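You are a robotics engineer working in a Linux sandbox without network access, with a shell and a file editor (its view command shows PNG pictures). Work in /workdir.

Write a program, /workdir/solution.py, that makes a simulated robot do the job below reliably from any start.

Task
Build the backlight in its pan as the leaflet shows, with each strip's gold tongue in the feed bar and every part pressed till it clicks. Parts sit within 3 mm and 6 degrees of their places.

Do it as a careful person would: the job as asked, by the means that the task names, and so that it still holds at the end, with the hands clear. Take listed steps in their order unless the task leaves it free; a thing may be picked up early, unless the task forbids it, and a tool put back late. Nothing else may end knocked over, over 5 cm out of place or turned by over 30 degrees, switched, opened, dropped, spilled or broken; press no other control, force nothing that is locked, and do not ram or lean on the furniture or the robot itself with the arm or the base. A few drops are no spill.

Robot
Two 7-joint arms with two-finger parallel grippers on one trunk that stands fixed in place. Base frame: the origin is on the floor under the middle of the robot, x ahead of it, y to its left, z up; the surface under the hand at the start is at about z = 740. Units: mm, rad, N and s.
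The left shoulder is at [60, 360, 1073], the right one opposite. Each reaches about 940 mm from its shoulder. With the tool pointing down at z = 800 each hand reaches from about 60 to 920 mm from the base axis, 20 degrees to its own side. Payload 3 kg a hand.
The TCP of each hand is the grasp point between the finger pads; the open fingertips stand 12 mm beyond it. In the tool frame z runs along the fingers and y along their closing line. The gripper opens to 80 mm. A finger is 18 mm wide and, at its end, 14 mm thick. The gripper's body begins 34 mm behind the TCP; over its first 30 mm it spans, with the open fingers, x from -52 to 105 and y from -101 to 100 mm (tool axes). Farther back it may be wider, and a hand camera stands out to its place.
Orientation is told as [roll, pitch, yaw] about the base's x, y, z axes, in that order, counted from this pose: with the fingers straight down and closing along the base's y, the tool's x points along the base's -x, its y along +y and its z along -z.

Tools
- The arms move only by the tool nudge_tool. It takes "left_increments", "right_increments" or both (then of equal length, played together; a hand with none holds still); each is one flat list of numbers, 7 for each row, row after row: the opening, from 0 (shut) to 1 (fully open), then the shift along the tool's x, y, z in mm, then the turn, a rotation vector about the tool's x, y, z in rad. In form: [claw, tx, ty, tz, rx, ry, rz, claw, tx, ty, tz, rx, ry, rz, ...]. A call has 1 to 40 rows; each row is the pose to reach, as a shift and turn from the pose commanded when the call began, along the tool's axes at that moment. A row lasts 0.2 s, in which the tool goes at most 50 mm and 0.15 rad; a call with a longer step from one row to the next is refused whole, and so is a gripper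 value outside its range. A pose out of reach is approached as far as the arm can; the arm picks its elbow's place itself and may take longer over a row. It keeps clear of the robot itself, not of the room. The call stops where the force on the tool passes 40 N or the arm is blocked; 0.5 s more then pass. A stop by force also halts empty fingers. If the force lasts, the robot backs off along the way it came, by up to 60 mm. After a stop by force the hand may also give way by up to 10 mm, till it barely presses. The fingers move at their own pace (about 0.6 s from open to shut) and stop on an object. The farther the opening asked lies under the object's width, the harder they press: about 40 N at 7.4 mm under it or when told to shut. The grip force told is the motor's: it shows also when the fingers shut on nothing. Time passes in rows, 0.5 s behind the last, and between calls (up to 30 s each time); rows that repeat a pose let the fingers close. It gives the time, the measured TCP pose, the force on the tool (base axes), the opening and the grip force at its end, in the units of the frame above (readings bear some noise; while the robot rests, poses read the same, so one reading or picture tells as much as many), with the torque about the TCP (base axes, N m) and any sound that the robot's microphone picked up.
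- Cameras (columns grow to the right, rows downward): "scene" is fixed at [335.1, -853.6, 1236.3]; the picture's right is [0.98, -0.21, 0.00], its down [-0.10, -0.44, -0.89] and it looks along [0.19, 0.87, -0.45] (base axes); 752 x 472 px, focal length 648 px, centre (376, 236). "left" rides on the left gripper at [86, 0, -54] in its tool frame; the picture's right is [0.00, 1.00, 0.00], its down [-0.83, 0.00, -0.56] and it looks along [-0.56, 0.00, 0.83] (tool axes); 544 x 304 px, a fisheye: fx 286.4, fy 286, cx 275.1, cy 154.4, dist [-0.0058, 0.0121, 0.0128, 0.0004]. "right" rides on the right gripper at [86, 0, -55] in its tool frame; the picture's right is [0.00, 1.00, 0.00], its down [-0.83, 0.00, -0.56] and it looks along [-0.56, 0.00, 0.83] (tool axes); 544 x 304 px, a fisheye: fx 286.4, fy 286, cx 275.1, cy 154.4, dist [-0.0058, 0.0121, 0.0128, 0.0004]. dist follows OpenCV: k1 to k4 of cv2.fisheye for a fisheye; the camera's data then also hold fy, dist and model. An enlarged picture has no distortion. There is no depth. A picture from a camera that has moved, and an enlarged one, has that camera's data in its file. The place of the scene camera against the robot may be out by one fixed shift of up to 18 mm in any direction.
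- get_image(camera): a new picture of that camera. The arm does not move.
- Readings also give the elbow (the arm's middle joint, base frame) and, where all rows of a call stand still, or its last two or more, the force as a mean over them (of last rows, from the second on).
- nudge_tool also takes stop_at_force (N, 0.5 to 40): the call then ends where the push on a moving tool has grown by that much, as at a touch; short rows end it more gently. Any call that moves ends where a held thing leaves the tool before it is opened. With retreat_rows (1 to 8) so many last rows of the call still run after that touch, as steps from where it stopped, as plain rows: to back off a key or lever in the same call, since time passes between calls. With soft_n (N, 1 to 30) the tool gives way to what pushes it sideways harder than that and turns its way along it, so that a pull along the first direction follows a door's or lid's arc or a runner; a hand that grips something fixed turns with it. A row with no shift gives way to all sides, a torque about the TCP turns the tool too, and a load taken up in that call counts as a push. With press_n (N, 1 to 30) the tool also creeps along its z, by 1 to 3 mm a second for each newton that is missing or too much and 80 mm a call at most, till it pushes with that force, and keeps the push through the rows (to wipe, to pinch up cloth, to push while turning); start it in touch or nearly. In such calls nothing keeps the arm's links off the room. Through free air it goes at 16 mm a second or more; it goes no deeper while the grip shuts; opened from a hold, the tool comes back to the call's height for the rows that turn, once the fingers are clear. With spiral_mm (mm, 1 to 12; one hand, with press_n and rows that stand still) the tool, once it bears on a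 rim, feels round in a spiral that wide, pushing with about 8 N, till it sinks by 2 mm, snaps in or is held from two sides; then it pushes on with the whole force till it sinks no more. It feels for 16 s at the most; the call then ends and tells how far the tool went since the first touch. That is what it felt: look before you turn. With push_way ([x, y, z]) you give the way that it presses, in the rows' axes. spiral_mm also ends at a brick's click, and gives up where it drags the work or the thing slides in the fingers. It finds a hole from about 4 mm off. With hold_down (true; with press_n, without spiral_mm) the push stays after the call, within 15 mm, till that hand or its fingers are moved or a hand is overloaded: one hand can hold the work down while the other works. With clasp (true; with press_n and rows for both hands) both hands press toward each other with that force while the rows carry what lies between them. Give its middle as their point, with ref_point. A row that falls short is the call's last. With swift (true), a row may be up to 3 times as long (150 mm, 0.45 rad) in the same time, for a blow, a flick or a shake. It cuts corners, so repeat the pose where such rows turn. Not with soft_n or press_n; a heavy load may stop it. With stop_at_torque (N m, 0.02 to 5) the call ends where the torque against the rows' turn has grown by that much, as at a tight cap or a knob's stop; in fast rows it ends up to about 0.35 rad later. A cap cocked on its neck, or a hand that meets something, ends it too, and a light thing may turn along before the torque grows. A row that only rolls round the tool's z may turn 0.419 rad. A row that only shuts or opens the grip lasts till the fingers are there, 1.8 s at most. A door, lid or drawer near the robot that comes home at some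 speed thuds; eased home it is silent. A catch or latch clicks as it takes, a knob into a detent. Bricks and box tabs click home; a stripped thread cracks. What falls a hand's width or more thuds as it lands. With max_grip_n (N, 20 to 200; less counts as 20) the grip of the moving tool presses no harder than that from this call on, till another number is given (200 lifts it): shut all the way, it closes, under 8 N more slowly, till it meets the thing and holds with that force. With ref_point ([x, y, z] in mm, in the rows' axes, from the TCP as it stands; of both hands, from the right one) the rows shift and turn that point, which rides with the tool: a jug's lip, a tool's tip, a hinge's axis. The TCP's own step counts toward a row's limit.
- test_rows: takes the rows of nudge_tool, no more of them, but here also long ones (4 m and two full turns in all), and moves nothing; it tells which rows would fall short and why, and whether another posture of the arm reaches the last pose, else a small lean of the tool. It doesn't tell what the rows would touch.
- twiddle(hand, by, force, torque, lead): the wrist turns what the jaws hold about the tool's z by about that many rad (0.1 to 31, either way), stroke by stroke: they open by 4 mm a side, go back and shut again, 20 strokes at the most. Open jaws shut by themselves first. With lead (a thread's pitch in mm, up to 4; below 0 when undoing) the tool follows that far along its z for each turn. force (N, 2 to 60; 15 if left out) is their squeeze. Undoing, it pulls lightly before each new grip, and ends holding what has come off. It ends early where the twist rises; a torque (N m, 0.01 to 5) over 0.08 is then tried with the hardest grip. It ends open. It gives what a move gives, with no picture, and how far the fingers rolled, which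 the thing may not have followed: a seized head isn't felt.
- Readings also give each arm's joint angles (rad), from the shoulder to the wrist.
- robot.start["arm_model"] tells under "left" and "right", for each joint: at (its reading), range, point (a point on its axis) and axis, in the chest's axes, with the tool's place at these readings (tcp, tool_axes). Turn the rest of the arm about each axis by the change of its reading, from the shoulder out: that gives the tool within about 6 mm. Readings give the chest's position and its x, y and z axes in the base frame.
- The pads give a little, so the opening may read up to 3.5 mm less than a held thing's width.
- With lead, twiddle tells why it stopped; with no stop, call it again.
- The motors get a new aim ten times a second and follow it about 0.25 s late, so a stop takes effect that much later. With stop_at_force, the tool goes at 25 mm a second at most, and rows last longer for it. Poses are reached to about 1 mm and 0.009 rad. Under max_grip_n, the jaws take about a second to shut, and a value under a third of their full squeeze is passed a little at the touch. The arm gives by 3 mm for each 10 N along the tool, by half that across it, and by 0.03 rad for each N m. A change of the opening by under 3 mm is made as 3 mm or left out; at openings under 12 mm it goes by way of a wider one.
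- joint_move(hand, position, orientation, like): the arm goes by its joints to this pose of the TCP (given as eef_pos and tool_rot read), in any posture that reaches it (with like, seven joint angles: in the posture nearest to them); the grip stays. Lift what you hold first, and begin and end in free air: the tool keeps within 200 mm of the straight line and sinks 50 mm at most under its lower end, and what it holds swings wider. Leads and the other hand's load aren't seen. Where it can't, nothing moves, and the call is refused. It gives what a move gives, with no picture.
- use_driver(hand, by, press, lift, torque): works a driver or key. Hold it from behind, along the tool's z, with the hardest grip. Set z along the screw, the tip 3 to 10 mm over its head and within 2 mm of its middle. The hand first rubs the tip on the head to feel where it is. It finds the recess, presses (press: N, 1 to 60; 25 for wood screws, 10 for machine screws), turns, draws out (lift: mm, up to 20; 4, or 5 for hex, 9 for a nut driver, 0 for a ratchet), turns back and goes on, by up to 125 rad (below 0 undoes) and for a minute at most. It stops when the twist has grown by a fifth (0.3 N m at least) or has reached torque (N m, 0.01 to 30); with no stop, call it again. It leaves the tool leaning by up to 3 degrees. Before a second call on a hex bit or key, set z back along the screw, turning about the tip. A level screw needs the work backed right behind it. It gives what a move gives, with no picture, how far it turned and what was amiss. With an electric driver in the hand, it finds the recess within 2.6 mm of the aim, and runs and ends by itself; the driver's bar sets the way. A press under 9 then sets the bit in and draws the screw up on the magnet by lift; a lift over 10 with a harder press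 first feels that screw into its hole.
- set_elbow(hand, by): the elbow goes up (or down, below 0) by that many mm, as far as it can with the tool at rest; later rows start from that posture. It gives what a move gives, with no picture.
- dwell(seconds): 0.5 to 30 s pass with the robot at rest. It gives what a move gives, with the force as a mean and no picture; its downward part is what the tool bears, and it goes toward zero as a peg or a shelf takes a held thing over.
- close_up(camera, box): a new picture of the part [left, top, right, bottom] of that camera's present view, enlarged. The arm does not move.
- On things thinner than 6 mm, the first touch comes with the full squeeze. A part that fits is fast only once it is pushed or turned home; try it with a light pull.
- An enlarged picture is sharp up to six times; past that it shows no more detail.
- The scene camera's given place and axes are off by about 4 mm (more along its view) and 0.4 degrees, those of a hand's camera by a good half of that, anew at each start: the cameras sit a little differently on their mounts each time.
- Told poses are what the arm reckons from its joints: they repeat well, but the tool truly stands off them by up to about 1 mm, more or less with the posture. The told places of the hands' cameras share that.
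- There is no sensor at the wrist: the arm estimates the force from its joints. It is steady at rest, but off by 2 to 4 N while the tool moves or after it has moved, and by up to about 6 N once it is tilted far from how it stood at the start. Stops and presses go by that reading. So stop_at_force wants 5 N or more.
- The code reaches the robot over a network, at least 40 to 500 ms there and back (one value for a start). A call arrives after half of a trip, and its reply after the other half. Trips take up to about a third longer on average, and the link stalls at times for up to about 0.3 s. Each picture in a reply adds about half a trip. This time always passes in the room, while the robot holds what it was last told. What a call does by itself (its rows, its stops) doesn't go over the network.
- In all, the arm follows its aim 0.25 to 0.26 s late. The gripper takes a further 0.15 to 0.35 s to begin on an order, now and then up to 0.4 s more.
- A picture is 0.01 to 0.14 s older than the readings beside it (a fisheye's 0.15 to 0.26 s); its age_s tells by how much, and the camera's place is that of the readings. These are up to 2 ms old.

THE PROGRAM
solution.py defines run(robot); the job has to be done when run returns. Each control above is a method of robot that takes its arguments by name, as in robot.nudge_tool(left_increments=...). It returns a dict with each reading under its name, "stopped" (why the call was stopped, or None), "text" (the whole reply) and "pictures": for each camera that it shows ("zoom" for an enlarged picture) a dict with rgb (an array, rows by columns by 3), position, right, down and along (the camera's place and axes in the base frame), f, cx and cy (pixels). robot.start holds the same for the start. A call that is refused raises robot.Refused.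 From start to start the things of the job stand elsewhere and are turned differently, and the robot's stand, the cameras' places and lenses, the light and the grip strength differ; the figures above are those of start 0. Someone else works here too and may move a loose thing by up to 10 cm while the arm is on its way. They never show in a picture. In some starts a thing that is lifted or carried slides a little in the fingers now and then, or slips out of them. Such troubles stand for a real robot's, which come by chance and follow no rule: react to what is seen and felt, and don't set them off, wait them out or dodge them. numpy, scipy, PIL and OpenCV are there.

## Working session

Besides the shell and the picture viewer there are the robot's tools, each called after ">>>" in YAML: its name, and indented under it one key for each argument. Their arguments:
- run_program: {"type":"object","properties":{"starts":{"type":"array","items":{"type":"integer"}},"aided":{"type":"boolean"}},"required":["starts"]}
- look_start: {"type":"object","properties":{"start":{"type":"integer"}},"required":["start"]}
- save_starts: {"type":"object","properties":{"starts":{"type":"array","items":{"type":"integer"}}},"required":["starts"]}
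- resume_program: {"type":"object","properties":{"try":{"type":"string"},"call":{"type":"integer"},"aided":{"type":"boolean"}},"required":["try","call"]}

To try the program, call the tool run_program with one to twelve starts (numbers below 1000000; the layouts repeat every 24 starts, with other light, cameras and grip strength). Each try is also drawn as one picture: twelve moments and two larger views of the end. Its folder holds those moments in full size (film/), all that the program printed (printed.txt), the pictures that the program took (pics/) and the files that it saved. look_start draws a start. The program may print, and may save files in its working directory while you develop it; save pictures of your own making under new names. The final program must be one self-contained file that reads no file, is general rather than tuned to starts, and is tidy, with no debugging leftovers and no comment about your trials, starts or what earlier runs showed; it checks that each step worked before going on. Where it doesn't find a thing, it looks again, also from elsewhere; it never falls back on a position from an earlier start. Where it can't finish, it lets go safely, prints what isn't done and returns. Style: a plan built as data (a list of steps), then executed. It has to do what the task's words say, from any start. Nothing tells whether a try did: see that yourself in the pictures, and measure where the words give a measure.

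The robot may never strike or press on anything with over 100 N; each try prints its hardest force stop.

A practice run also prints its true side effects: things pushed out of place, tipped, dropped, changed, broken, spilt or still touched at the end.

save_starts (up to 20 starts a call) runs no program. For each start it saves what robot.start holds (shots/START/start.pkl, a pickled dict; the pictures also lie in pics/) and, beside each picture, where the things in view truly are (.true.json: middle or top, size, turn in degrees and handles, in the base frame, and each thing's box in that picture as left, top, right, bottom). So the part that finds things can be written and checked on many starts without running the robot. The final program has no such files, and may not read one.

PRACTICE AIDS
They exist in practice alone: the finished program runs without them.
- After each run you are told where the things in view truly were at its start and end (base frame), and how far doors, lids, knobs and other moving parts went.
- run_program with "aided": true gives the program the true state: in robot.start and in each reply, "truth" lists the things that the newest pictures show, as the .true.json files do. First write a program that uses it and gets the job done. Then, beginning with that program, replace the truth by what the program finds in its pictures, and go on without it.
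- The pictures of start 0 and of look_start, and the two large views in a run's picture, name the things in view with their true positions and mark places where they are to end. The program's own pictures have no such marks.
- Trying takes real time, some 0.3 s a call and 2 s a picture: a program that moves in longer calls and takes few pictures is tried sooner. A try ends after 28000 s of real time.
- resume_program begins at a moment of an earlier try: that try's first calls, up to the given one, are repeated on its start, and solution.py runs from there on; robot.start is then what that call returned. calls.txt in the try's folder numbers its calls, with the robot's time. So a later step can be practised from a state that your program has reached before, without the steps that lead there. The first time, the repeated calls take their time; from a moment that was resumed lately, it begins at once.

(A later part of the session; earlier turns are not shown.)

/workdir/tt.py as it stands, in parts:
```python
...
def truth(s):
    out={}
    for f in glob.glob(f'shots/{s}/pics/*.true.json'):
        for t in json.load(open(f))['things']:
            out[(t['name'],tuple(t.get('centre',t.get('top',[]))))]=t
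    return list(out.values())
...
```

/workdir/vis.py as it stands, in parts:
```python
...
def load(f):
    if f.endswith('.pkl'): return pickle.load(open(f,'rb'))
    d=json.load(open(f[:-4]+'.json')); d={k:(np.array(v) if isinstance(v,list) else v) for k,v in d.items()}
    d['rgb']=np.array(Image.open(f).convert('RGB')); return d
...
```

View /workdir/pics/b.png

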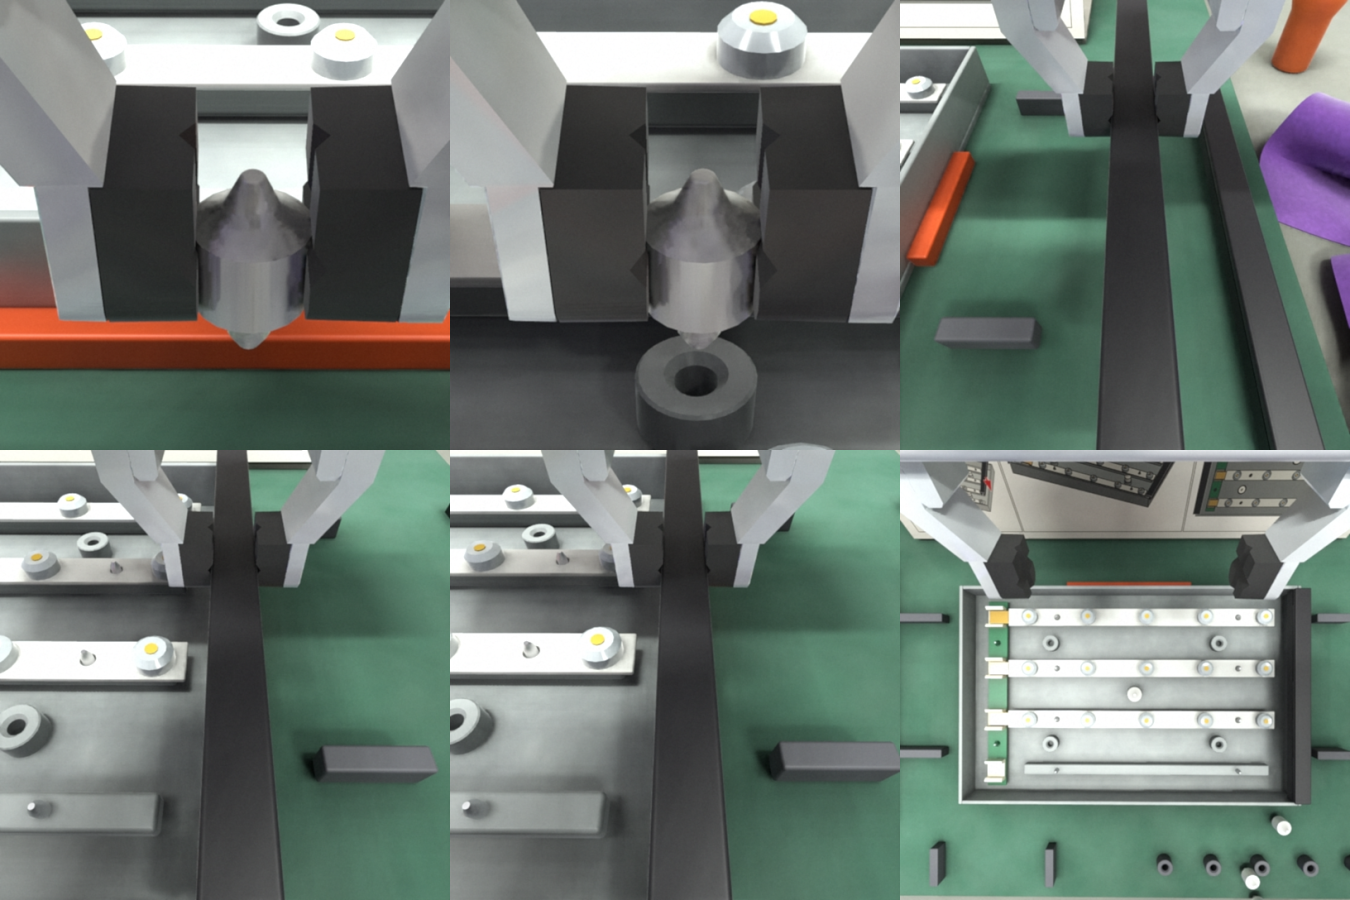

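```bash
cd /workdir
mkdir -p src; cat > src/a_geom.py <<'E'
"""Builds the backlight in its pan: feed bar, four light strips, five support pins, two end rails.

Each hand first calibrates its camera on its own finger pads and on the pan. Then, for each step
of the plan, a part is found, gripped, measured in the fingers, set on its seat and pressed till
its click is heard. Poses are 4 x 4 matrices; units are mm, rad and N.
"""
import itertools
from dataclasses import dataclass, field

import cv2
import numpy as np
from numpy.linalg import inv, norm
from scipy import ndimage
from scipy.spatial import cKDTree
from scipy.spatial.transform import Rotation

PI = np.pi


# ---------------------------------------------------------------- geometry

def frame(xyz=(0, 0, 0), yaw=0.0, pitch=0.0, roll=0.0):
    pose = np.eye(4)
    pose[:3, :3] = Rotation.from_euler("xyz", [roll, pitch, yaw]).as_matrix()
    pose[:3, 3] = xyz
    return pose


def twist(six):
    """The pose made of a shift and a rotation vector."""
    pose = np.eye(4)
    pose[:3, :3] = cv2.Rodrigues(np.array(six[3:], float))[0]
    pose[:3, 3] = six[:3]
    return pose


def angles(pose):
    """Yaw, pitch and roll of a pose."""
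    return np.array([np.arctan2(pose[1, 0], pose[0, 0]), -np.arcsin(np.clip(pose[2, 0], -1, 1)),
                     np.arctan2(pose[2, 1], pose[2, 2])])


def apply(pose, points):
    return np.asarray(points, float) @ pose[:3, :3].T + pose[:3, 3]


def shifted(pose, by):
    pose = pose.copy()
    pose[:3, 3] += by
    return pose


def raised(pose, by):
    return shifted(pose, (0, 0, by))


def wrap(angle):
    return (angle + PI) % (2 * PI) - PI


def box(xs, ys, zs):
    """The corners of a box."""
    return np.array(list(itertools.product(xs, ys, zs)), float)


def lathe(profile, x=0.0, y=0.0):
    """Points of an upright round solid with the given (radius, height) profile."""
    turn = np.arange(24) * PI / 12
    return np.vstack([np.c_[x + r * np.cos(turn), y + r * np.sin(turn), np.full(24, z)] for r, z in profile])


def block(xs, ys, zs, step=2.5):
    """Points that fill a box."""
    return box(*(np.linspace(a, b, int(np.ceil((b - a) / step)) + 1) for a, b in (xs, ys, zs)))


E
cat > src/c_view.py <<'E'
# ---------------------------------------------------------------- pictures and outline fitting

class View:
    """An enlarged picture of a hand's camera, with the hand's pose at the time."""

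    def __init__(self, picture, hand_pose, mount, opening, gain):
        self.rgb = picture["rgb"].astype(np.float32) * np.float32(gain)
        self.f = picture["f"]
        self.centre = np.array([picture["cx"], picture["cy"]]) - 0.5
        self.hand_pose, self.opening = hand_pose, opening
        self.camera = hand_pose @ mount
        self.clear = np.zeros(self.rgb.shape[:2], np.uint8)
        self.clear[3:-3, 3:-3] = 1
        self.hide(hand_pose, [box(*b) for b in gripper_boxes(opening)[:5]])

    def pixels(self, local):
        """Pixels of points given in the camera's frame."""
        return self.centre + self.f * local[..., :2] / np.maximum(local[..., 2:], 1.0)

    def project(self, points):
        return self.pixels(apply(inv(self.camera), points))

    def hide(self, pose, solids):
        """Marks what these convex solids cover as not to be seen."""
        for solid in solids:
            grown = solid + np.sign(solid - solid.mean(0))
            hull = cv2.convexHull(np.clip(self.project(apply(pose, grown)), -3e4, 3e4).astype(np.int32))
            cv2.fillConvexPoly(self.clear, hull, 0)

    def shows(self, pixels):
        column = np.clip(np.rint(pixels[..., 0]), 0, self.clear.shape[1] - 1).astype(int)
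        row = np.clip(np.rint(pixels[..., 1]), 0, self.clear.shape[0] - 1).astype(int)
        return self.clear[row, column] > 0

    def colours(self, pixels):
        return cv2.remap(self.rgb, pixels.astype(np.float32), None, cv2.INTER_LINEAR,
                         borderMode=cv2.BORDER_REPLICATE)

    def chart(self, grid):
        """The colours at a grid of points, and which of the points are in sight."""
        pixels = self.project(grid)
        return self.colours(pixels), self.shows(pixels)


def outline(view, to_camera, patch):
    """Points on the visible outline of a patch, with their outward normals in the picture."""
    hulls = []
    for solid in patch.solids:
        local = apply(to_camera, solid)
        if local[:, 2].min() < 2:
            continue
        pixels = view.pixels(local)
        order = cv2.convexHull(pixels.astype(np.float32), returnPoints=False)[:, 0]
        order = np.r_[order, order[0]]
        sides = np.diff(pixels[order], axis=0)
        normals = sides[:, ::-1] * (1, -1) / (norm(sides, axis=1, keepdims=True) + 1e-9)
        hulls.append((solid[order], normals, (normals * pixels[order[:-1]]).sum(1)))
    points, outward = [np.zeros((0, 3))], [np.zeros((0, 2))]
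    for corners, normals, _ in hulls:
        way = np.r_[0, np.cumsum(norm(np.diff(corners, axis=0), axis=1))]
        at = np.arange(patch.spacing / 2, way[-1], patch.spacing)
        points.append(np.column_stack([np.interp(at, way, c) for c in corners.T]))
        outward.append(normals[np.searchsorted(way, at) - 1])
    points, outward = np.vstack(points), np.vstack(outward)
    pixels = view.pixels(apply(to_camera, points))
    keep = patch.only(points) if patch.only else view.shows(pixels)
    for _, normals, offsets in hulls:
        keep &= ((pixels + 0.3 * outward) @ normals.T - offsets).max(1) > 0
    return points[keep], outward[keep]


class Edges:
    """The edges that a picture has within `reach` mm of the outline of a shape."""

    def __init__(self, view, to_camera, shape, reach):
        lines = [outline(view, to_camera, patch) for patch in shape]
        self.view = view
        self.points, self.normals = (np.vstack(column) for column in zip(*lines))
        local = apply(to_camera, self.points)
        scale = view.f / local[:, 2]
        self.noise = np.hypot(0.3, 0.08 * scale)
        self.found, self.weight = view.pixels(local), np.zeros(len(local))
        if not len(local):
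            return
        ticks = np.arange(-24, 25)
        step = np.maximum(reach * scale / 20, 0.4)
        colours = view.colours(self.found[:, None] + (step[:, None] * ticks)[..., None] * self.normals[:, None])
        fall = -ndimage.gaussian_filter1d(colours, 1.5, axis=1, order=1)
        parts = np.split(fall, np.cumsum([len(points) for points, _ in lines])[:-1])
        contrast = np.vstack([patch.cue(part) for patch, part in zip(shape, parts)])
        span = np.maximum(reach * scale, 1.6) / step
        inner = contrast[:, 1:-1]
        peaks = (inner >= contrast[:, :-2]) & (inner > contrast[:, 2:]) & (abs(ticks[1:-1]) <= span[:, None])
        merit = np.where(peaks, inner * (1 - 0.5 * (ticks[1:-1] / span[:, None]) ** 2), 0)
        rows, best = np.arange(len(local)), merit.argmax(1) + 1
        before, peak, after = (contrast[rows, best + k] for k in (-1, 0, 1))
        between = np.clip(0.5 * (after - before) / np.maximum(2 * peak - before - after, 1e-6), -0.5, 0.5)
        self.found = self.found + (step * (ticks[best] + between))[:, None] * self.normals
        strength = peak / (colours[rows, best].mean(1) + 25)
        self.weight = np.clip(strength / 0.012 - 0.5, 0, 1) * (merit.max(1) > 0)

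    def misses(self, to_camera):
        """How far the outline lies from the edges, in units of their noise."""
        return ((self.view.pixels(apply(to_camera, self.points)) - self.found) * self.normals).sum(1) / self.noise

    def share(self, to_camera):
        """The share of the outline that has an edge on it."""
        hits = (self.weight > 0.3) & (abs(self.misses(to_camera)) < 3)
        return hits.sum() / max(len(hits), 20)


def adjust(sightings, spread, reaches):
    """Finds the small parameters that lay outlines on edges.

    `sightings(x)` lists (view, pose in the camera's frame, shape); `spread` is how large each
    parameter is expected to be. Gives the parameters and each sighting's share of hits.
    """
    spread = np.array(spread, float)
    x = np.zeros(len(spread))
    for reach in reaches:
        edges = [Edges(*sighting, reach) for sighting in sightings(x * spread)]
        weight = np.hstack([e.weight for e in edges])

        def misses(at):
            return np.hstack([e.misses(s[1]) for e, s in zip(edges, sightings(at * spread))])

        miss = misses(x)
        slope = np.column_stack([(misses(x + 1e-3 * unit) - miss) / 1e-3 for unit in np.eye(len(x))])
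        change = np.zeros(len(x))
        for tolerance in np.geomspace(max(6 * reach, 2), max(reach, 1.5), 8):
            trust = 0.1 * weight / (1 + ((miss + slope @ change) / tolerance) ** 2) ** 2
            weighted = slope.T * trust
            change = -np.linalg.solve(weighted @ slope + np.eye(len(x)), weighted @ miss + x)
        x = x + change
    return x * spread, [e.share(s[1]) for e, s in zip(edges, sightings(x * spread))]


def fit(shape, pose, views, spread, reaches=(3, 2, 1, 0.6)):
    """Refines the pose of a shape; gives it with the share of hits in the worst view."""
    starts = [inv(view.camera) @ pose for view in views]
    x, shares = adjust(lambda x: [(v, s @ twist(x), shape) for v, s in zip(views, starts)], spread, reaches)
    return pose @ twist(x), min(shares)


E
cat > src/b_models.py <<'E'
# ---------------------------------------------------------------- what things look like

def brighter(fall):
    return fall.mean(-1)


def darker(fall):
    return -fall.mean(-1)


def yellower(fall):
    return fall[..., :2].mean(-1) - fall[..., 2]


def greener(fall):
    return fall[..., 1] - fall[..., 0]


def blacker(fall):
    return np.maximum(-1.5 * greener(fall), 0.5 * darker(fall))


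def unlike(fall):
    return norm(fall, axis=-1) / np.sqrt(3)


@dataclass(eq=False)
class Patch:
    """Convex solids with one outline; `cue` rates a change of colour from its outside to its inside."""
    solids: list
    cue: callable
    spacing: float = 1.0
    only: callable = None


# The hand's frame: origin at the TCP, z up along the fingers, y their closing line, the camera at -x.
FINGERTIP = 12.2
CAMERA_AT = np.array([-86.0, 0.0, 54.0])
PAD = [-8.8, 9.9, -10.3, 5.0]


def gripper_boxes(opening):
    """Boxes round the fingertips, fingers, body, rear box, camera, its bracket and the wrist."""
    gap = opening / 2
    return [((-9, 9), (gap, gap + 15), (-FINGERTIP, 7)), ((-9, 9), (-gap - 15, -gap), (-FINGERTIP, 7)),
            ((-11, 11), (gap, gap + 27), (7, 40)), ((-11, 11), (-gap - 27, -gap), (7, 40)),
            ((-22, 22), (-102, 102), (34, 60)), ((-32, 32), (-104, 104), (60, 130)),
            ((30, 53), (-28, 28), (56, 115)), ((-112, -70), (-15, 15), (44, 90)),
            ((-85, -30), (-8, 8), (66, 115)), ((-55, 55), (-90, 90), (115, 280))]


def pad_shape(opening):
    """The outer and lower edges of the black pads, on the side that faces the camera."""
    gap = opening / 2
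    faces = [box([PAD[0]], (side * gap, side * (gap + PAD[1])), (PAD[2], PAD[3])) for side in (1, -1)]
    return [Patch(faces, darker, 0.25, lambda p: (abs(p[:, 1]) > gap + 1) & (p[:, 2] < PAD[3] - 1))]


# The pan's frame: origin in the middle of its underside, y along its length toward the feed bar.
SOCKETS = np.array([(48, 75, 12), (48, -85, 12), (0, -5, 12), (-48, 75, 12), (-48, -85, 12)], float)
RIBS = (72, 24, -24, -72)


def socket_shape(sockets):
    return [Patch([lathe([(7.2, z)], x, y) for x, y, z in sockets], brighter),
            Patch([lathe([(3.95, z)], x, y) for x, y, z in sockets], darker, 0.6)]


RIM_SHAPE = [Patch([box((-97.8, 97.8), (s * 150.2, s * 152.8), [25.8]) for s in (1, -1)]
                   + [box((s * 95.2, s * 97.8), (-152.8, 152.8), [25.8]) for s in (1, -1)], brighter, 6)]


def rib_shape(ribs):
    return [Patch([box((x - 4.65, x + 4.65), (-130.7, 99.7), [11.3]) for x in ribs], brighter, 6)]


E
cat > dev.py <<'E'
import glob,pickle,time
exec(''.join(open(f).read() for f in sorted(glob.glob('/workdir/src/[a-y]_*.py'))))
from vis import load,sheet
np.set_printoptions(precision=2,suppress=True,linewidth=200)
def told(p): T=np.eye(4); T[:3]=np.column_stack([p['right'],p['down'],p['along'],p['position']]); return T
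def readpose(r,h): return frame(r[h+'_eef_pos'],*r[h+'_tool_rot'][::-1])
def tmount(s,h):
    d=pickle.load(open(f'/workdir/shots/{s}/start.pkl','rb')); return inv(readpose(d,h))@told(d['pictures'][h])
def mkview(p,h,tm,mount=None): return View(p,told(p)@inv(tm),tm if mount is None else mount,p['read'][h+'_gripper_width'],1)
def draw(view,items,k=1,crop=False):
    im=cv2.resize(np.clip(255*(view.rgb/255)**.8,0,255).astype(np.uint8),None,fx=k,fy=k,interpolation=cv2.INTER_CUBIC); U=[]
    for pose,shape in items:
        T=inv(view.camera)@pose; e=Edges(view,T,shape,.6); ok=(e.weight>.3)&(abs(e.misses(T))<3)
        for u,o in zip(view.pixels(apply(T,e.points)),ok):
            u=(u+.5)*k-.5; U.append(u); cv2.circle(im,tuple(np.rint(u).astype(int)),1 if k>1 else 0,(0,255,255) if o else (255,0,0),-1)
    if crop and U:
        a=np.maximum(np.min(U,0)-25,0).astype(int); b=(np.max(U,0)+25).astype(int); im=im[a[1]:b[1],a[0]:b[0]]
    return im[::-1,::-1].copy()
E
cat > t1.py <<'E'
from dev import *
import cal0
out={}
for d in sorted(glob.glob('runs/007_*')):
    s=int(d[14:]); P=pickle.load(open(d+'/truth.pkl','rb'))[0]
    for h in('right','left'):
        tm=tmount(s,h); pics=[load(f'{d}/cal_{h}{i}.pkl') for i in range(4)]; t=time.time()
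        V=[mkview(p,h,tm) for p in pics]
        x,sh=adjust(lambda x:[(v,inv(tm@twist(x)),pad_shape(v.opening)) for v in V[:2]],[3]*3+[.004]*3,(6,4,2,1,.6))
        m=tm@twist(x); V=[mkview(p,h,tm,m) for p in pics]; pan=frame(P)
        sp=socket_shape(SOCKETS)
        def S(x):
            M=m@twist(x[:6]); T=pan@twist(x[6:])
            return [(v,inv(M),pad_shape(v.opening)) for v in V[:2]]+[(v,inv(v.hand_pose@M)@T,sp) for v in V]
        x,sh=adjust(S,[2]*3+[.005]*3+[2,2,2,.0005,.0005,.02],(2.5,2,1,.6,.6))
        M=m@twist(x[:6]); E=inv(tm)@M
        out[s,h]=M,pan@twist(x[6:])
        print(s,h[0],E[:3,3],Rotation.from_matrix(E[:3,:3]).as_rotvec()*1e3,x[6:9],x[9:]*1e3,np.array(sh),round(time.time()-t,1))
pickle.dump(out,open('cal.pkl','wb'))
E
python3 t1.py
```

```text
0 r [ 2.11 -2.8   2.43] [-11.93  -5.66  -2.97] [ 0.41  0.4  -0.31] [-0.13 -0.08 -0.82] [0.97 0.98 0.81 0.59 0.71 0.43] 0.2
0 l [-1.91 -0.63 -3.38] [-10.47   0.42  -6.15] [0.63 0.26 0.43] [-0.12 -0.22  0.84] [0.98 0.98 0.76 0.91 0.81 0.87] 0.2
10 r [-4.75  0.81 -2.79] [ 0.71 14.64 -5.62] [-0.7   1.11 -0.41] [0.21 0.08 6.37] [0.99 0.98 0.83 0.88 0.74 0.84] 0.2
10 l [ 0.84  0.29 -3.13] [1.1  2.7  2.75] [-0.63  0.31  0.1 ] [-0.09  0.09 -0.25] [0.99 0.99 0.85 0.8  0.91 0.92] 0.2
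13 r [-3.27 -1.06  0.57] [-4.08  6.82  1.51] [ 0.08  1.04 -0.26] [ 0.05 -0.09  1.76] [0.98 0.99 0.88 0.88 0.75 0.69] 0.2
13 l [-1.61  0.5   0.49] [-4.39  3.25 -1.49] [-0.98  0.82 -0.65] [-0.01 -0.07  0.52] [0.97 0.99 0.68 0.69 0.59 0.57] 0.2
15 r [ 5.07 -0.08 -3.12] [-4.65 -8.66  0.79] [-0.33 -0.81 -0.22] [-0.27  0.1  -7.53] [0.98 0.98 0.59 0.76 0.8  0.72] 0.2
15 l [ 1.39 -2.98 -2.48] [-2.69 -7.42  5.28] [ 0.23 -0.4  -0.1 ] [-0.27 -0.1  -2.59] [0.97 0.98 0.87 0.75 0.64 0.74] 0.2
2 r [-0.91  3.12 -3.57] [ 6.32  8.14 -0.63] [-1.09  1.45 -0.56] [0.29 0.03 5.  ] [0.99 0.99 0.88 0.89 0.91 0.84] 0.2
2 l [ 1.09 -0.62  2.21] [ 5.65  1.15 -1.35] [-0.82  0.35 -0.16] [0.12 0.03 0.37] [0.99 0.98 0.93 0.9  0.9  0.88] 0.2
20 r [-2.13  1.28  1.8 ] [ 0.86 10.98 -2.77] [-1.86  1.02 -0.85] [ 0.04  0.16 10.52] [0.99 0.99 0.74 0.8  0.83 0.76] 0.2
20 l [ 2.8  -1.01  5.95] [ 0.82 -1.46 -1.92] [-0.63  0.69  0.09] [0.03 0.11 1.79] [0.98 0.98 0.96 0.94 0.92 0.88] 0.2
23 r [-0.3  -1.43  3.19] [-4.37 -2.76  2.12] [ 2.16 -0.35 -0.14] [ 0.11 -0.1  -1.92] [0.98 0.98 0.89 0.54 0.59 0.54] 0.2
23 l [-0.63 -2.81 -4.88] [-6.79 -1.28 -0.23] [ 1.04 -0.09  0.74] [-0.07 -0.25  0.87] [0.96 0.98 0.89 0.82 0.6  0.89] 0.2
9 r [ 0.93 -1.38 -0.22] [-5.52 -4.47 -6.18] [ 1.49 -1.12  0.54] [-0.06 -0.13  4.02] [0.91 0.87 0.74 0.77 0.76 0.49] 0.2
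9 l [ 0.95 -3.06  1.11] [-6.23 -1.47  3.74] [ 0.14 -0.48 -0.41] [ 0.01 -0.12 -1.79] [0.98 0.99 0.63 0.58 0.46 0.66] 0.2
```

```bash
cd /workdir; cat > t2.py <<'E'
from dev import *
for s in (0,20):
    d=f'runs/007_start{s}'
    for h in('right','left'):
        tm=tmount(s,h)
        for n in ['cal_%s%d'%(h,i) for i in range(4)]+['sur_%s0'%h]:
            p=load(f'{d}/{n}.pkl'); E=inv(readpose(p['read'],h))@told(p)
            print(s,n,E[:3,3],Rotation.from_matrix(E[:3,:3]@tm[:3,:3].T).as_rotvec()*1e3,p['read'][h+'_tool_rot'],p['read'][h+'_gripper_width'])
E
python3 t2.py
```

```text
0 cal_right0 [-84.61  -0.85  54.8 ] [-0.17  1.69  1.85] [0.002, 0.6, -0.004] 80.1
0 cal_right1 [-84.36  -0.49  53.95] [-1.14  1.3  -0.53] [0.002, 0.003, 0.0] 80.1
0 cal_right2 [-84.89   1.05  53.77] [-1.58  3.59 -0.15] [-0.002, -0.002, -1.569] 80.1
0 cal_right3 [-86.35  -0.55  53.98] [-3.11 -2.06 -2.05] [-0.005, -0.001, 1.571] 80.1
0 sur_right0 [-84.56  -0.49  54.49] [-0.27  0.82  1.29] [0.002, 0.597, 0.005] 80.1
0 cal_left0 [-85.5    0.11  54.92] [-0.19  0.47  0.77] [0.002, 0.552, 0.0] 80.1
0 cal_left1 [-85.03  -0.17  54.53] [ 0.36 -0.15 -0.19] [0.002, -0.049, -0.002] 80.1
0 cal_left2 [-85.42   0.28  54.36] [-2.59  3.52 -0.15] [0.053, 0.0, -1.565] 80.1
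0 cal_left3 [-85.54  -0.23  54.38] [-1.58 -1.66 -1.97] [-0.04, -0.026, 1.0] 80.1
0 sur_left0 [-85.26   0.03  54.72] [ 0.08 -0.88  0.94] [-0.005, 0.552, 0.0] 80.1
20 cal_right0 [-85.82   1.23  53.41] [ 0.99 -1.13  0.86] [-0.004, 0.604, -0.004] 80.0
20 cal_right1 [-86.41   1.21  53.93] [0.46 0.63 0.26] [-0.004, 0.002, -0.002] 80.0
20 cal_right2 [-86.79  -1.14  53.77] [-1.4  -1.66  0.88] [0.0, -0.002, -1.569] 80.0
20 cal_right3 [-84.62   0.68  53.57] [ 1.6  -3.89  0.78] [-0.005, 0.004, 1.569] 80.0
20 sur_right0 [-85.79   1.5   53.34] [ 0.59 -1.83  0.19] [-0.003, 0.601, -0.001] 80.0
20 cal_left0 [-86.39   0.53  54.21] [ 0.37 -0.66 -1.14] [-0.005, 0.602, -0.005] 80.0
20 cal_left1 [-86.1    0.27  54.4 ] [-0.52  0.45  0.02] [0.004, 0.0, -0.004] 80.0
20 cal_left2 [-85.71  -0.63  54.33] [-1.69 -0.84 -0.07] [0.003, 0.002, -1.566] 80.0
20 cal_left3 [-85.81   0.7   53.87] [ 0.48 -1.66 -0.63] [0.0, 0.005, 1.0] 80.0
20 sur_left0 [-86.27   0.05  54.05] [ 1.88 -0.35 -0.78] [-0.002, 0.602, 0.004] 80.0
```

```bash
cd /workdir; cat > t2.py <<'E'
from dev import *
# nominal mount
Ms=[tmount(s,h) for s in range(24) for h in('left','right')]
NOM=np.eye(4); NOM[:3,3]=np.mean([m[:3,3] for m in Ms],0); NOM[:3,:3]=Rotation.from_matrix([m[:3,:3] for m in Ms]).mean().as_matrix()
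print(np.round(NOM,4).tolist())
def six(E): return np.r_[E[:3,3],Rotation.from_matrix(E[:3,:3]).as_rotvec()]
for d in sorted(glob.glob('runs/007_*')):
    s=int(d[14:]); P=pickle.load(open(d+'/truth.pkl','rb'))[0]
    for h in('right','left'):
      if s not in(0,20,15,23): continue
      for k in (-1,0,1):
        pics=[load(f'{d}/cal_{h}{i}.pkl') for i in range(4)]
        HP=[readpose(p['read'],h) for p in pics]; HP=[H@twist(k*six(inv(H)@told(p)@inv(NOM))) for H,p in zip(HP,pics)]
        tm=NOM
        V=[View(p,H,tm,80,1) for p,H in zip(pics,HP)]
        x,sh=adjust(lambda x:[(v,inv(tm@twist(x)),pad_shape(v.opening)) for v in V[:2]],[3]*3+[.004]*3,(6,4,2,1,.6))
        m=tm@twist(x); V=[View(p,H,m,80,1) for p,H in zip(pics,HP)]; pan=frame(P)
        sp=socket_shape(SOCKETS)
        def S(x):
            M=m@twist(x[:6]); T=pan@twist(x[6:])
            return [(v,inv(M),pad_shape(v.opening)) for v in V[:2]]+[(v,inv(v.hand_pose@M)@T,sp) for v in V]
        x,sh=adjust(S,[2]*3+[.005]*3+[2,2,2,.0005,.0005,.02],(2.5,2,1,.6,.6))
        E=six(inv(tm)@m@twist(x[:6]))
        print(s,h[0],k,E[:3],E[3:]*1e3,x[6:9],x[11:]*1e3,np.array(sh[2:]))
E
python3 t2.py
```

```text
[[0.0002, 0.827, 0.5622, -85.6218], [1.0, -0.0003, 0.0001, -0.0886], [0.0002, 0.5622, -0.827, 54.1561], [0.0, 0.0, 0.0, 1.0]]
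0 r -1 [ 1.4  -1.73  3.2 ] [-9.35 -3.13 -1.03] [-1.55  0.6  -0.48] [1.06] [0.86 0.82 0.56 0.79]
0 r 0 [ 1.29 -1.46  3.09] [-6.41 -2.2  -1.17] [-0.69  0.51 -0.54] [-1.45] [0.88 0.83 0.82 0.66]
0 r 1 [ 1.3  -1.44  3.08] [-6.16 -2.2  -1.06] [ 0.46  0.25 -0.7 ] [-2.74] [0.87 0.85 0.9  0.68]
0 l -1 [-1.03  0.18 -3.46] [-6.64 -3.25 -2.87] [-0.58 -0.38 -0.57] [2.86] [0.94 0.88 0.43 0.94]
0 l 0 [-0.88  0.13 -3.4 ] [-7.22 -4.42 -2.47] [-0.03 -0.16  0.09] [-0.81] [0.91 0.9  0.87 0.94]
0 l 1 [-1.19  0.09 -3.38] [-7.64 -1.96 -3.13] [0.51 0.37 0.42] [-2.23] [0.8  0.93 0.92 0.89]
15 r -1 [ 2.71 -1.05 -3.25] [-8.93  1.71 -2.41] [0.32 1.31 0.31] [-0.72] [0.73 0.77 0.7  0.65]
15 r 0 [ 2.69 -1.01 -3.21] [-8.63  1.97 -2.31] [-0.    0.23 -0.03] [-0.87] [0.75 0.83 0.72 0.67]
15 r 1 [ 2.74 -0.98 -3.19] [-8.3   1.63 -2.08] [-0.34 -0.92 -0.33] [-1.15] [0.75 0.82 0.72 0.72]
15 l -1 [-0.93 -2.79 -2.52] [-4.57  5.55  1.52] [ 0.09  1.65 -0.34] [3.39] [0.88 0.85 0.84 0.68]
15 l 0 [-0.48 -2.61 -2.53] [-2.75  2.01  2.52] [ 0.25  0.6  -0.15] [2.28] [0.89 0.86 0.81 0.8 ]
15 l 1 [-0.03 -2.41 -2.63] [-0.52 -1.64  3.6 ] [ 0.32 -0.45  0.06] [0.05] [0.9  0.76 0.72 0.85]
20 r -1 [ 0.25 -0.27  1.79] [-6.7   1.16 -0.38] [ 0.19 -1.92  0.36] [4.55] [0.79 0.71 0.57 0.8 ]
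20 r 0 [ 0.46 -0.19  1.82] [-5.85 -0.63 -0.  ] [-0.82 -0.53 -0.33] [3.93] [0.82 0.82 0.66 0.81]
20 r 1 [ 0.61 -0.1   1.84] [-4.91 -1.72  0.49] [-1.9   0.9  -1.03] [3.56] [0.81 0.81 0.75 0.75]
20 l -1 [ 2.95 -1.9   5.58] [-3.53 -0.58 -3.33] [0.87 0.03 0.39] [1.85] [0.86 0.88 0.7  0.83]
20 l 0 [ 3.16 -1.84  5.58] [-2.92 -2.42 -2.89] [0.05 0.3  0.34] [1.81] [0.94 0.91 0.72 0.87]
20 l 1 [ 3.37 -1.85  5.63] [-3.14 -4.1  -2.22] [-0.68  0.69  0.3 ] [1.28] [0.96 0.93 0.85 0.84]
23 r -1 [-1.43 -0.43  4.2 ] [-3.64  5.98 -2.04] [-0.64  0.89  0.77] [-0.24] [0.84 0.75 0.9  0.61]
23 r 0 [-0.97 -0.24  4.16] [-1.59  1.97 -1.14] [0.86 0.36 0.16] [-0.5] [0.96 0.86 0.92 0.7 ]
23 r 1 [-0.5  -0.03  4.1 ] [ 0.84 -2.21 -0.35] [ 2.35 -0.24 -0.51] [-0.05] [0.91 0.84 0.9  0.77]
23 l -1 [-0.79 -1.81 -4.79] [-2.9   3.76 -3.22] [-0.11 -0.16  0.62] [1.59] [0.58 0.9  0.85 0.91]
23 l 0 [-0.36 -1.79 -4.8 ] [-2.66  0.3  -2.41] [ 0.46 -0.02  0.71] [1.79] [0.87 0.89 0.83 0.92]
23 l 1 [ 0.2  -1.81 -4.73] [-2.95 -4.04 -0.8 ] [1.06 0.2  0.85] [0.86] [0.88 0.87 0.85 0.91]
```

```bash
cd /workdir; python3 - <<'E'
s=open('dev.py').read()
s=s.replace("View(p,told(p)@inv(tm),","View(p,readpose(p['read'],h),")
s+='''
NOM=np.array([[0,0.827,0.5622,-85.62],[1,0,0,0],[0,0.5622,-0.827,54.16],[0,0,0,1]])
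def six(E): return np.r_[E[:3,3],Rotation.from_matrix(E[:3,:3]).as_rotvec()*1e3]
'''
open('dev.py','w').write(s)
E
cat > t1.py <<'E'
from dev import *
def cal(s,h,P,pics,fix=False):
        tm=tmount(s,h)
        V=[mkview(p,h,tm) for p in pics]
        x,sh=adjust(lambda x:[(v,inv(tm@twist(x)),pad_shape(v.opening)) for v in V[:2]],[3]*3+[.003]*3,(6,4,2,1,.6))
        m=tm@twist(x); V=[mkview(p,h,tm,m) for p in pics]; pan=frame(P)
        sp=socket_shape(SOCKETS)
        def S(x):
            M=m@twist(x[:6]); T=pan@twist(x[6:])
            return [(v,inv(M),pad_shape(v.opening)) for v in V[:2] if not fix]+[(v,inv(v.hand_pose@M)@T,sp) for v in V]
        x,sh=adjust(S,[2]*3+[.003]*3+([.05,.05,.05,.0001,.0001,.0001] if fix else [2,2,2,.0005,.0005,.02]),(2.5,2,1,.6,.6))
        return m@twist(x[:6]),x,sh
out={};R=[]
for d in sorted(glob.glob('runs/007_*')):
    s=int(d[14:]); P=pickle.load(open(d+'/truth.pkl','rb'))[0]
    for h in('right','left'):
        pics=[load(f'{d}/cal_{h}{i}.pkl') for i in range(4)]
        M,x,sh=cal(s,h,P,pics,True); v=mkview(pics[0],h,M)
        T=inv(M); sp=pad_shape(80); two=[Patch([f],darker,.25,sp[0].only) for f in sp[0].solids]
        y,_=adjust(lambda y:[(v,T@frame((0,y[0]+sg*y[1],y[2]+sg*y[3])),[q]) for sg,q in zip((1,-1),two)],[3]*4,(3,2,1,.6))
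        R.append(np.r_[six(inv(NOM)@M),y])
        M,x,sh=cal(s,h,P,pics); out[s,h]=M,frame(P)@twist(x[6:]); R[-1]=np.r_[R[-1],six(inv(NOM)@M),x[6:9],x[11]*1e3]
R=np.array(R);print(R.mean(0)[:10],R.std(0)[:10],R.mean(0)[10:],R.std(0)[10:],sep='\n')
pickle.dump(out,open('cal.pkl','wb'))
E
python3 t1.py
```

```text
[ 0.22  0.25 -0.33  0.91 -0.03  0.1  -0.05 -0.41  0.71  0.02]
[1.38 1.42 2.97 2.03 2.42 2.77 0.15 0.22 0.8  0.08]
[ 0.25 -0.79 -0.31 -3.49 -0.01 -0.36 -0.04  0.07  0.    0.32]
[1.34 1.1  3.06 2.26 1.89 2.36 0.48 0.29 0.41 1.51]
```

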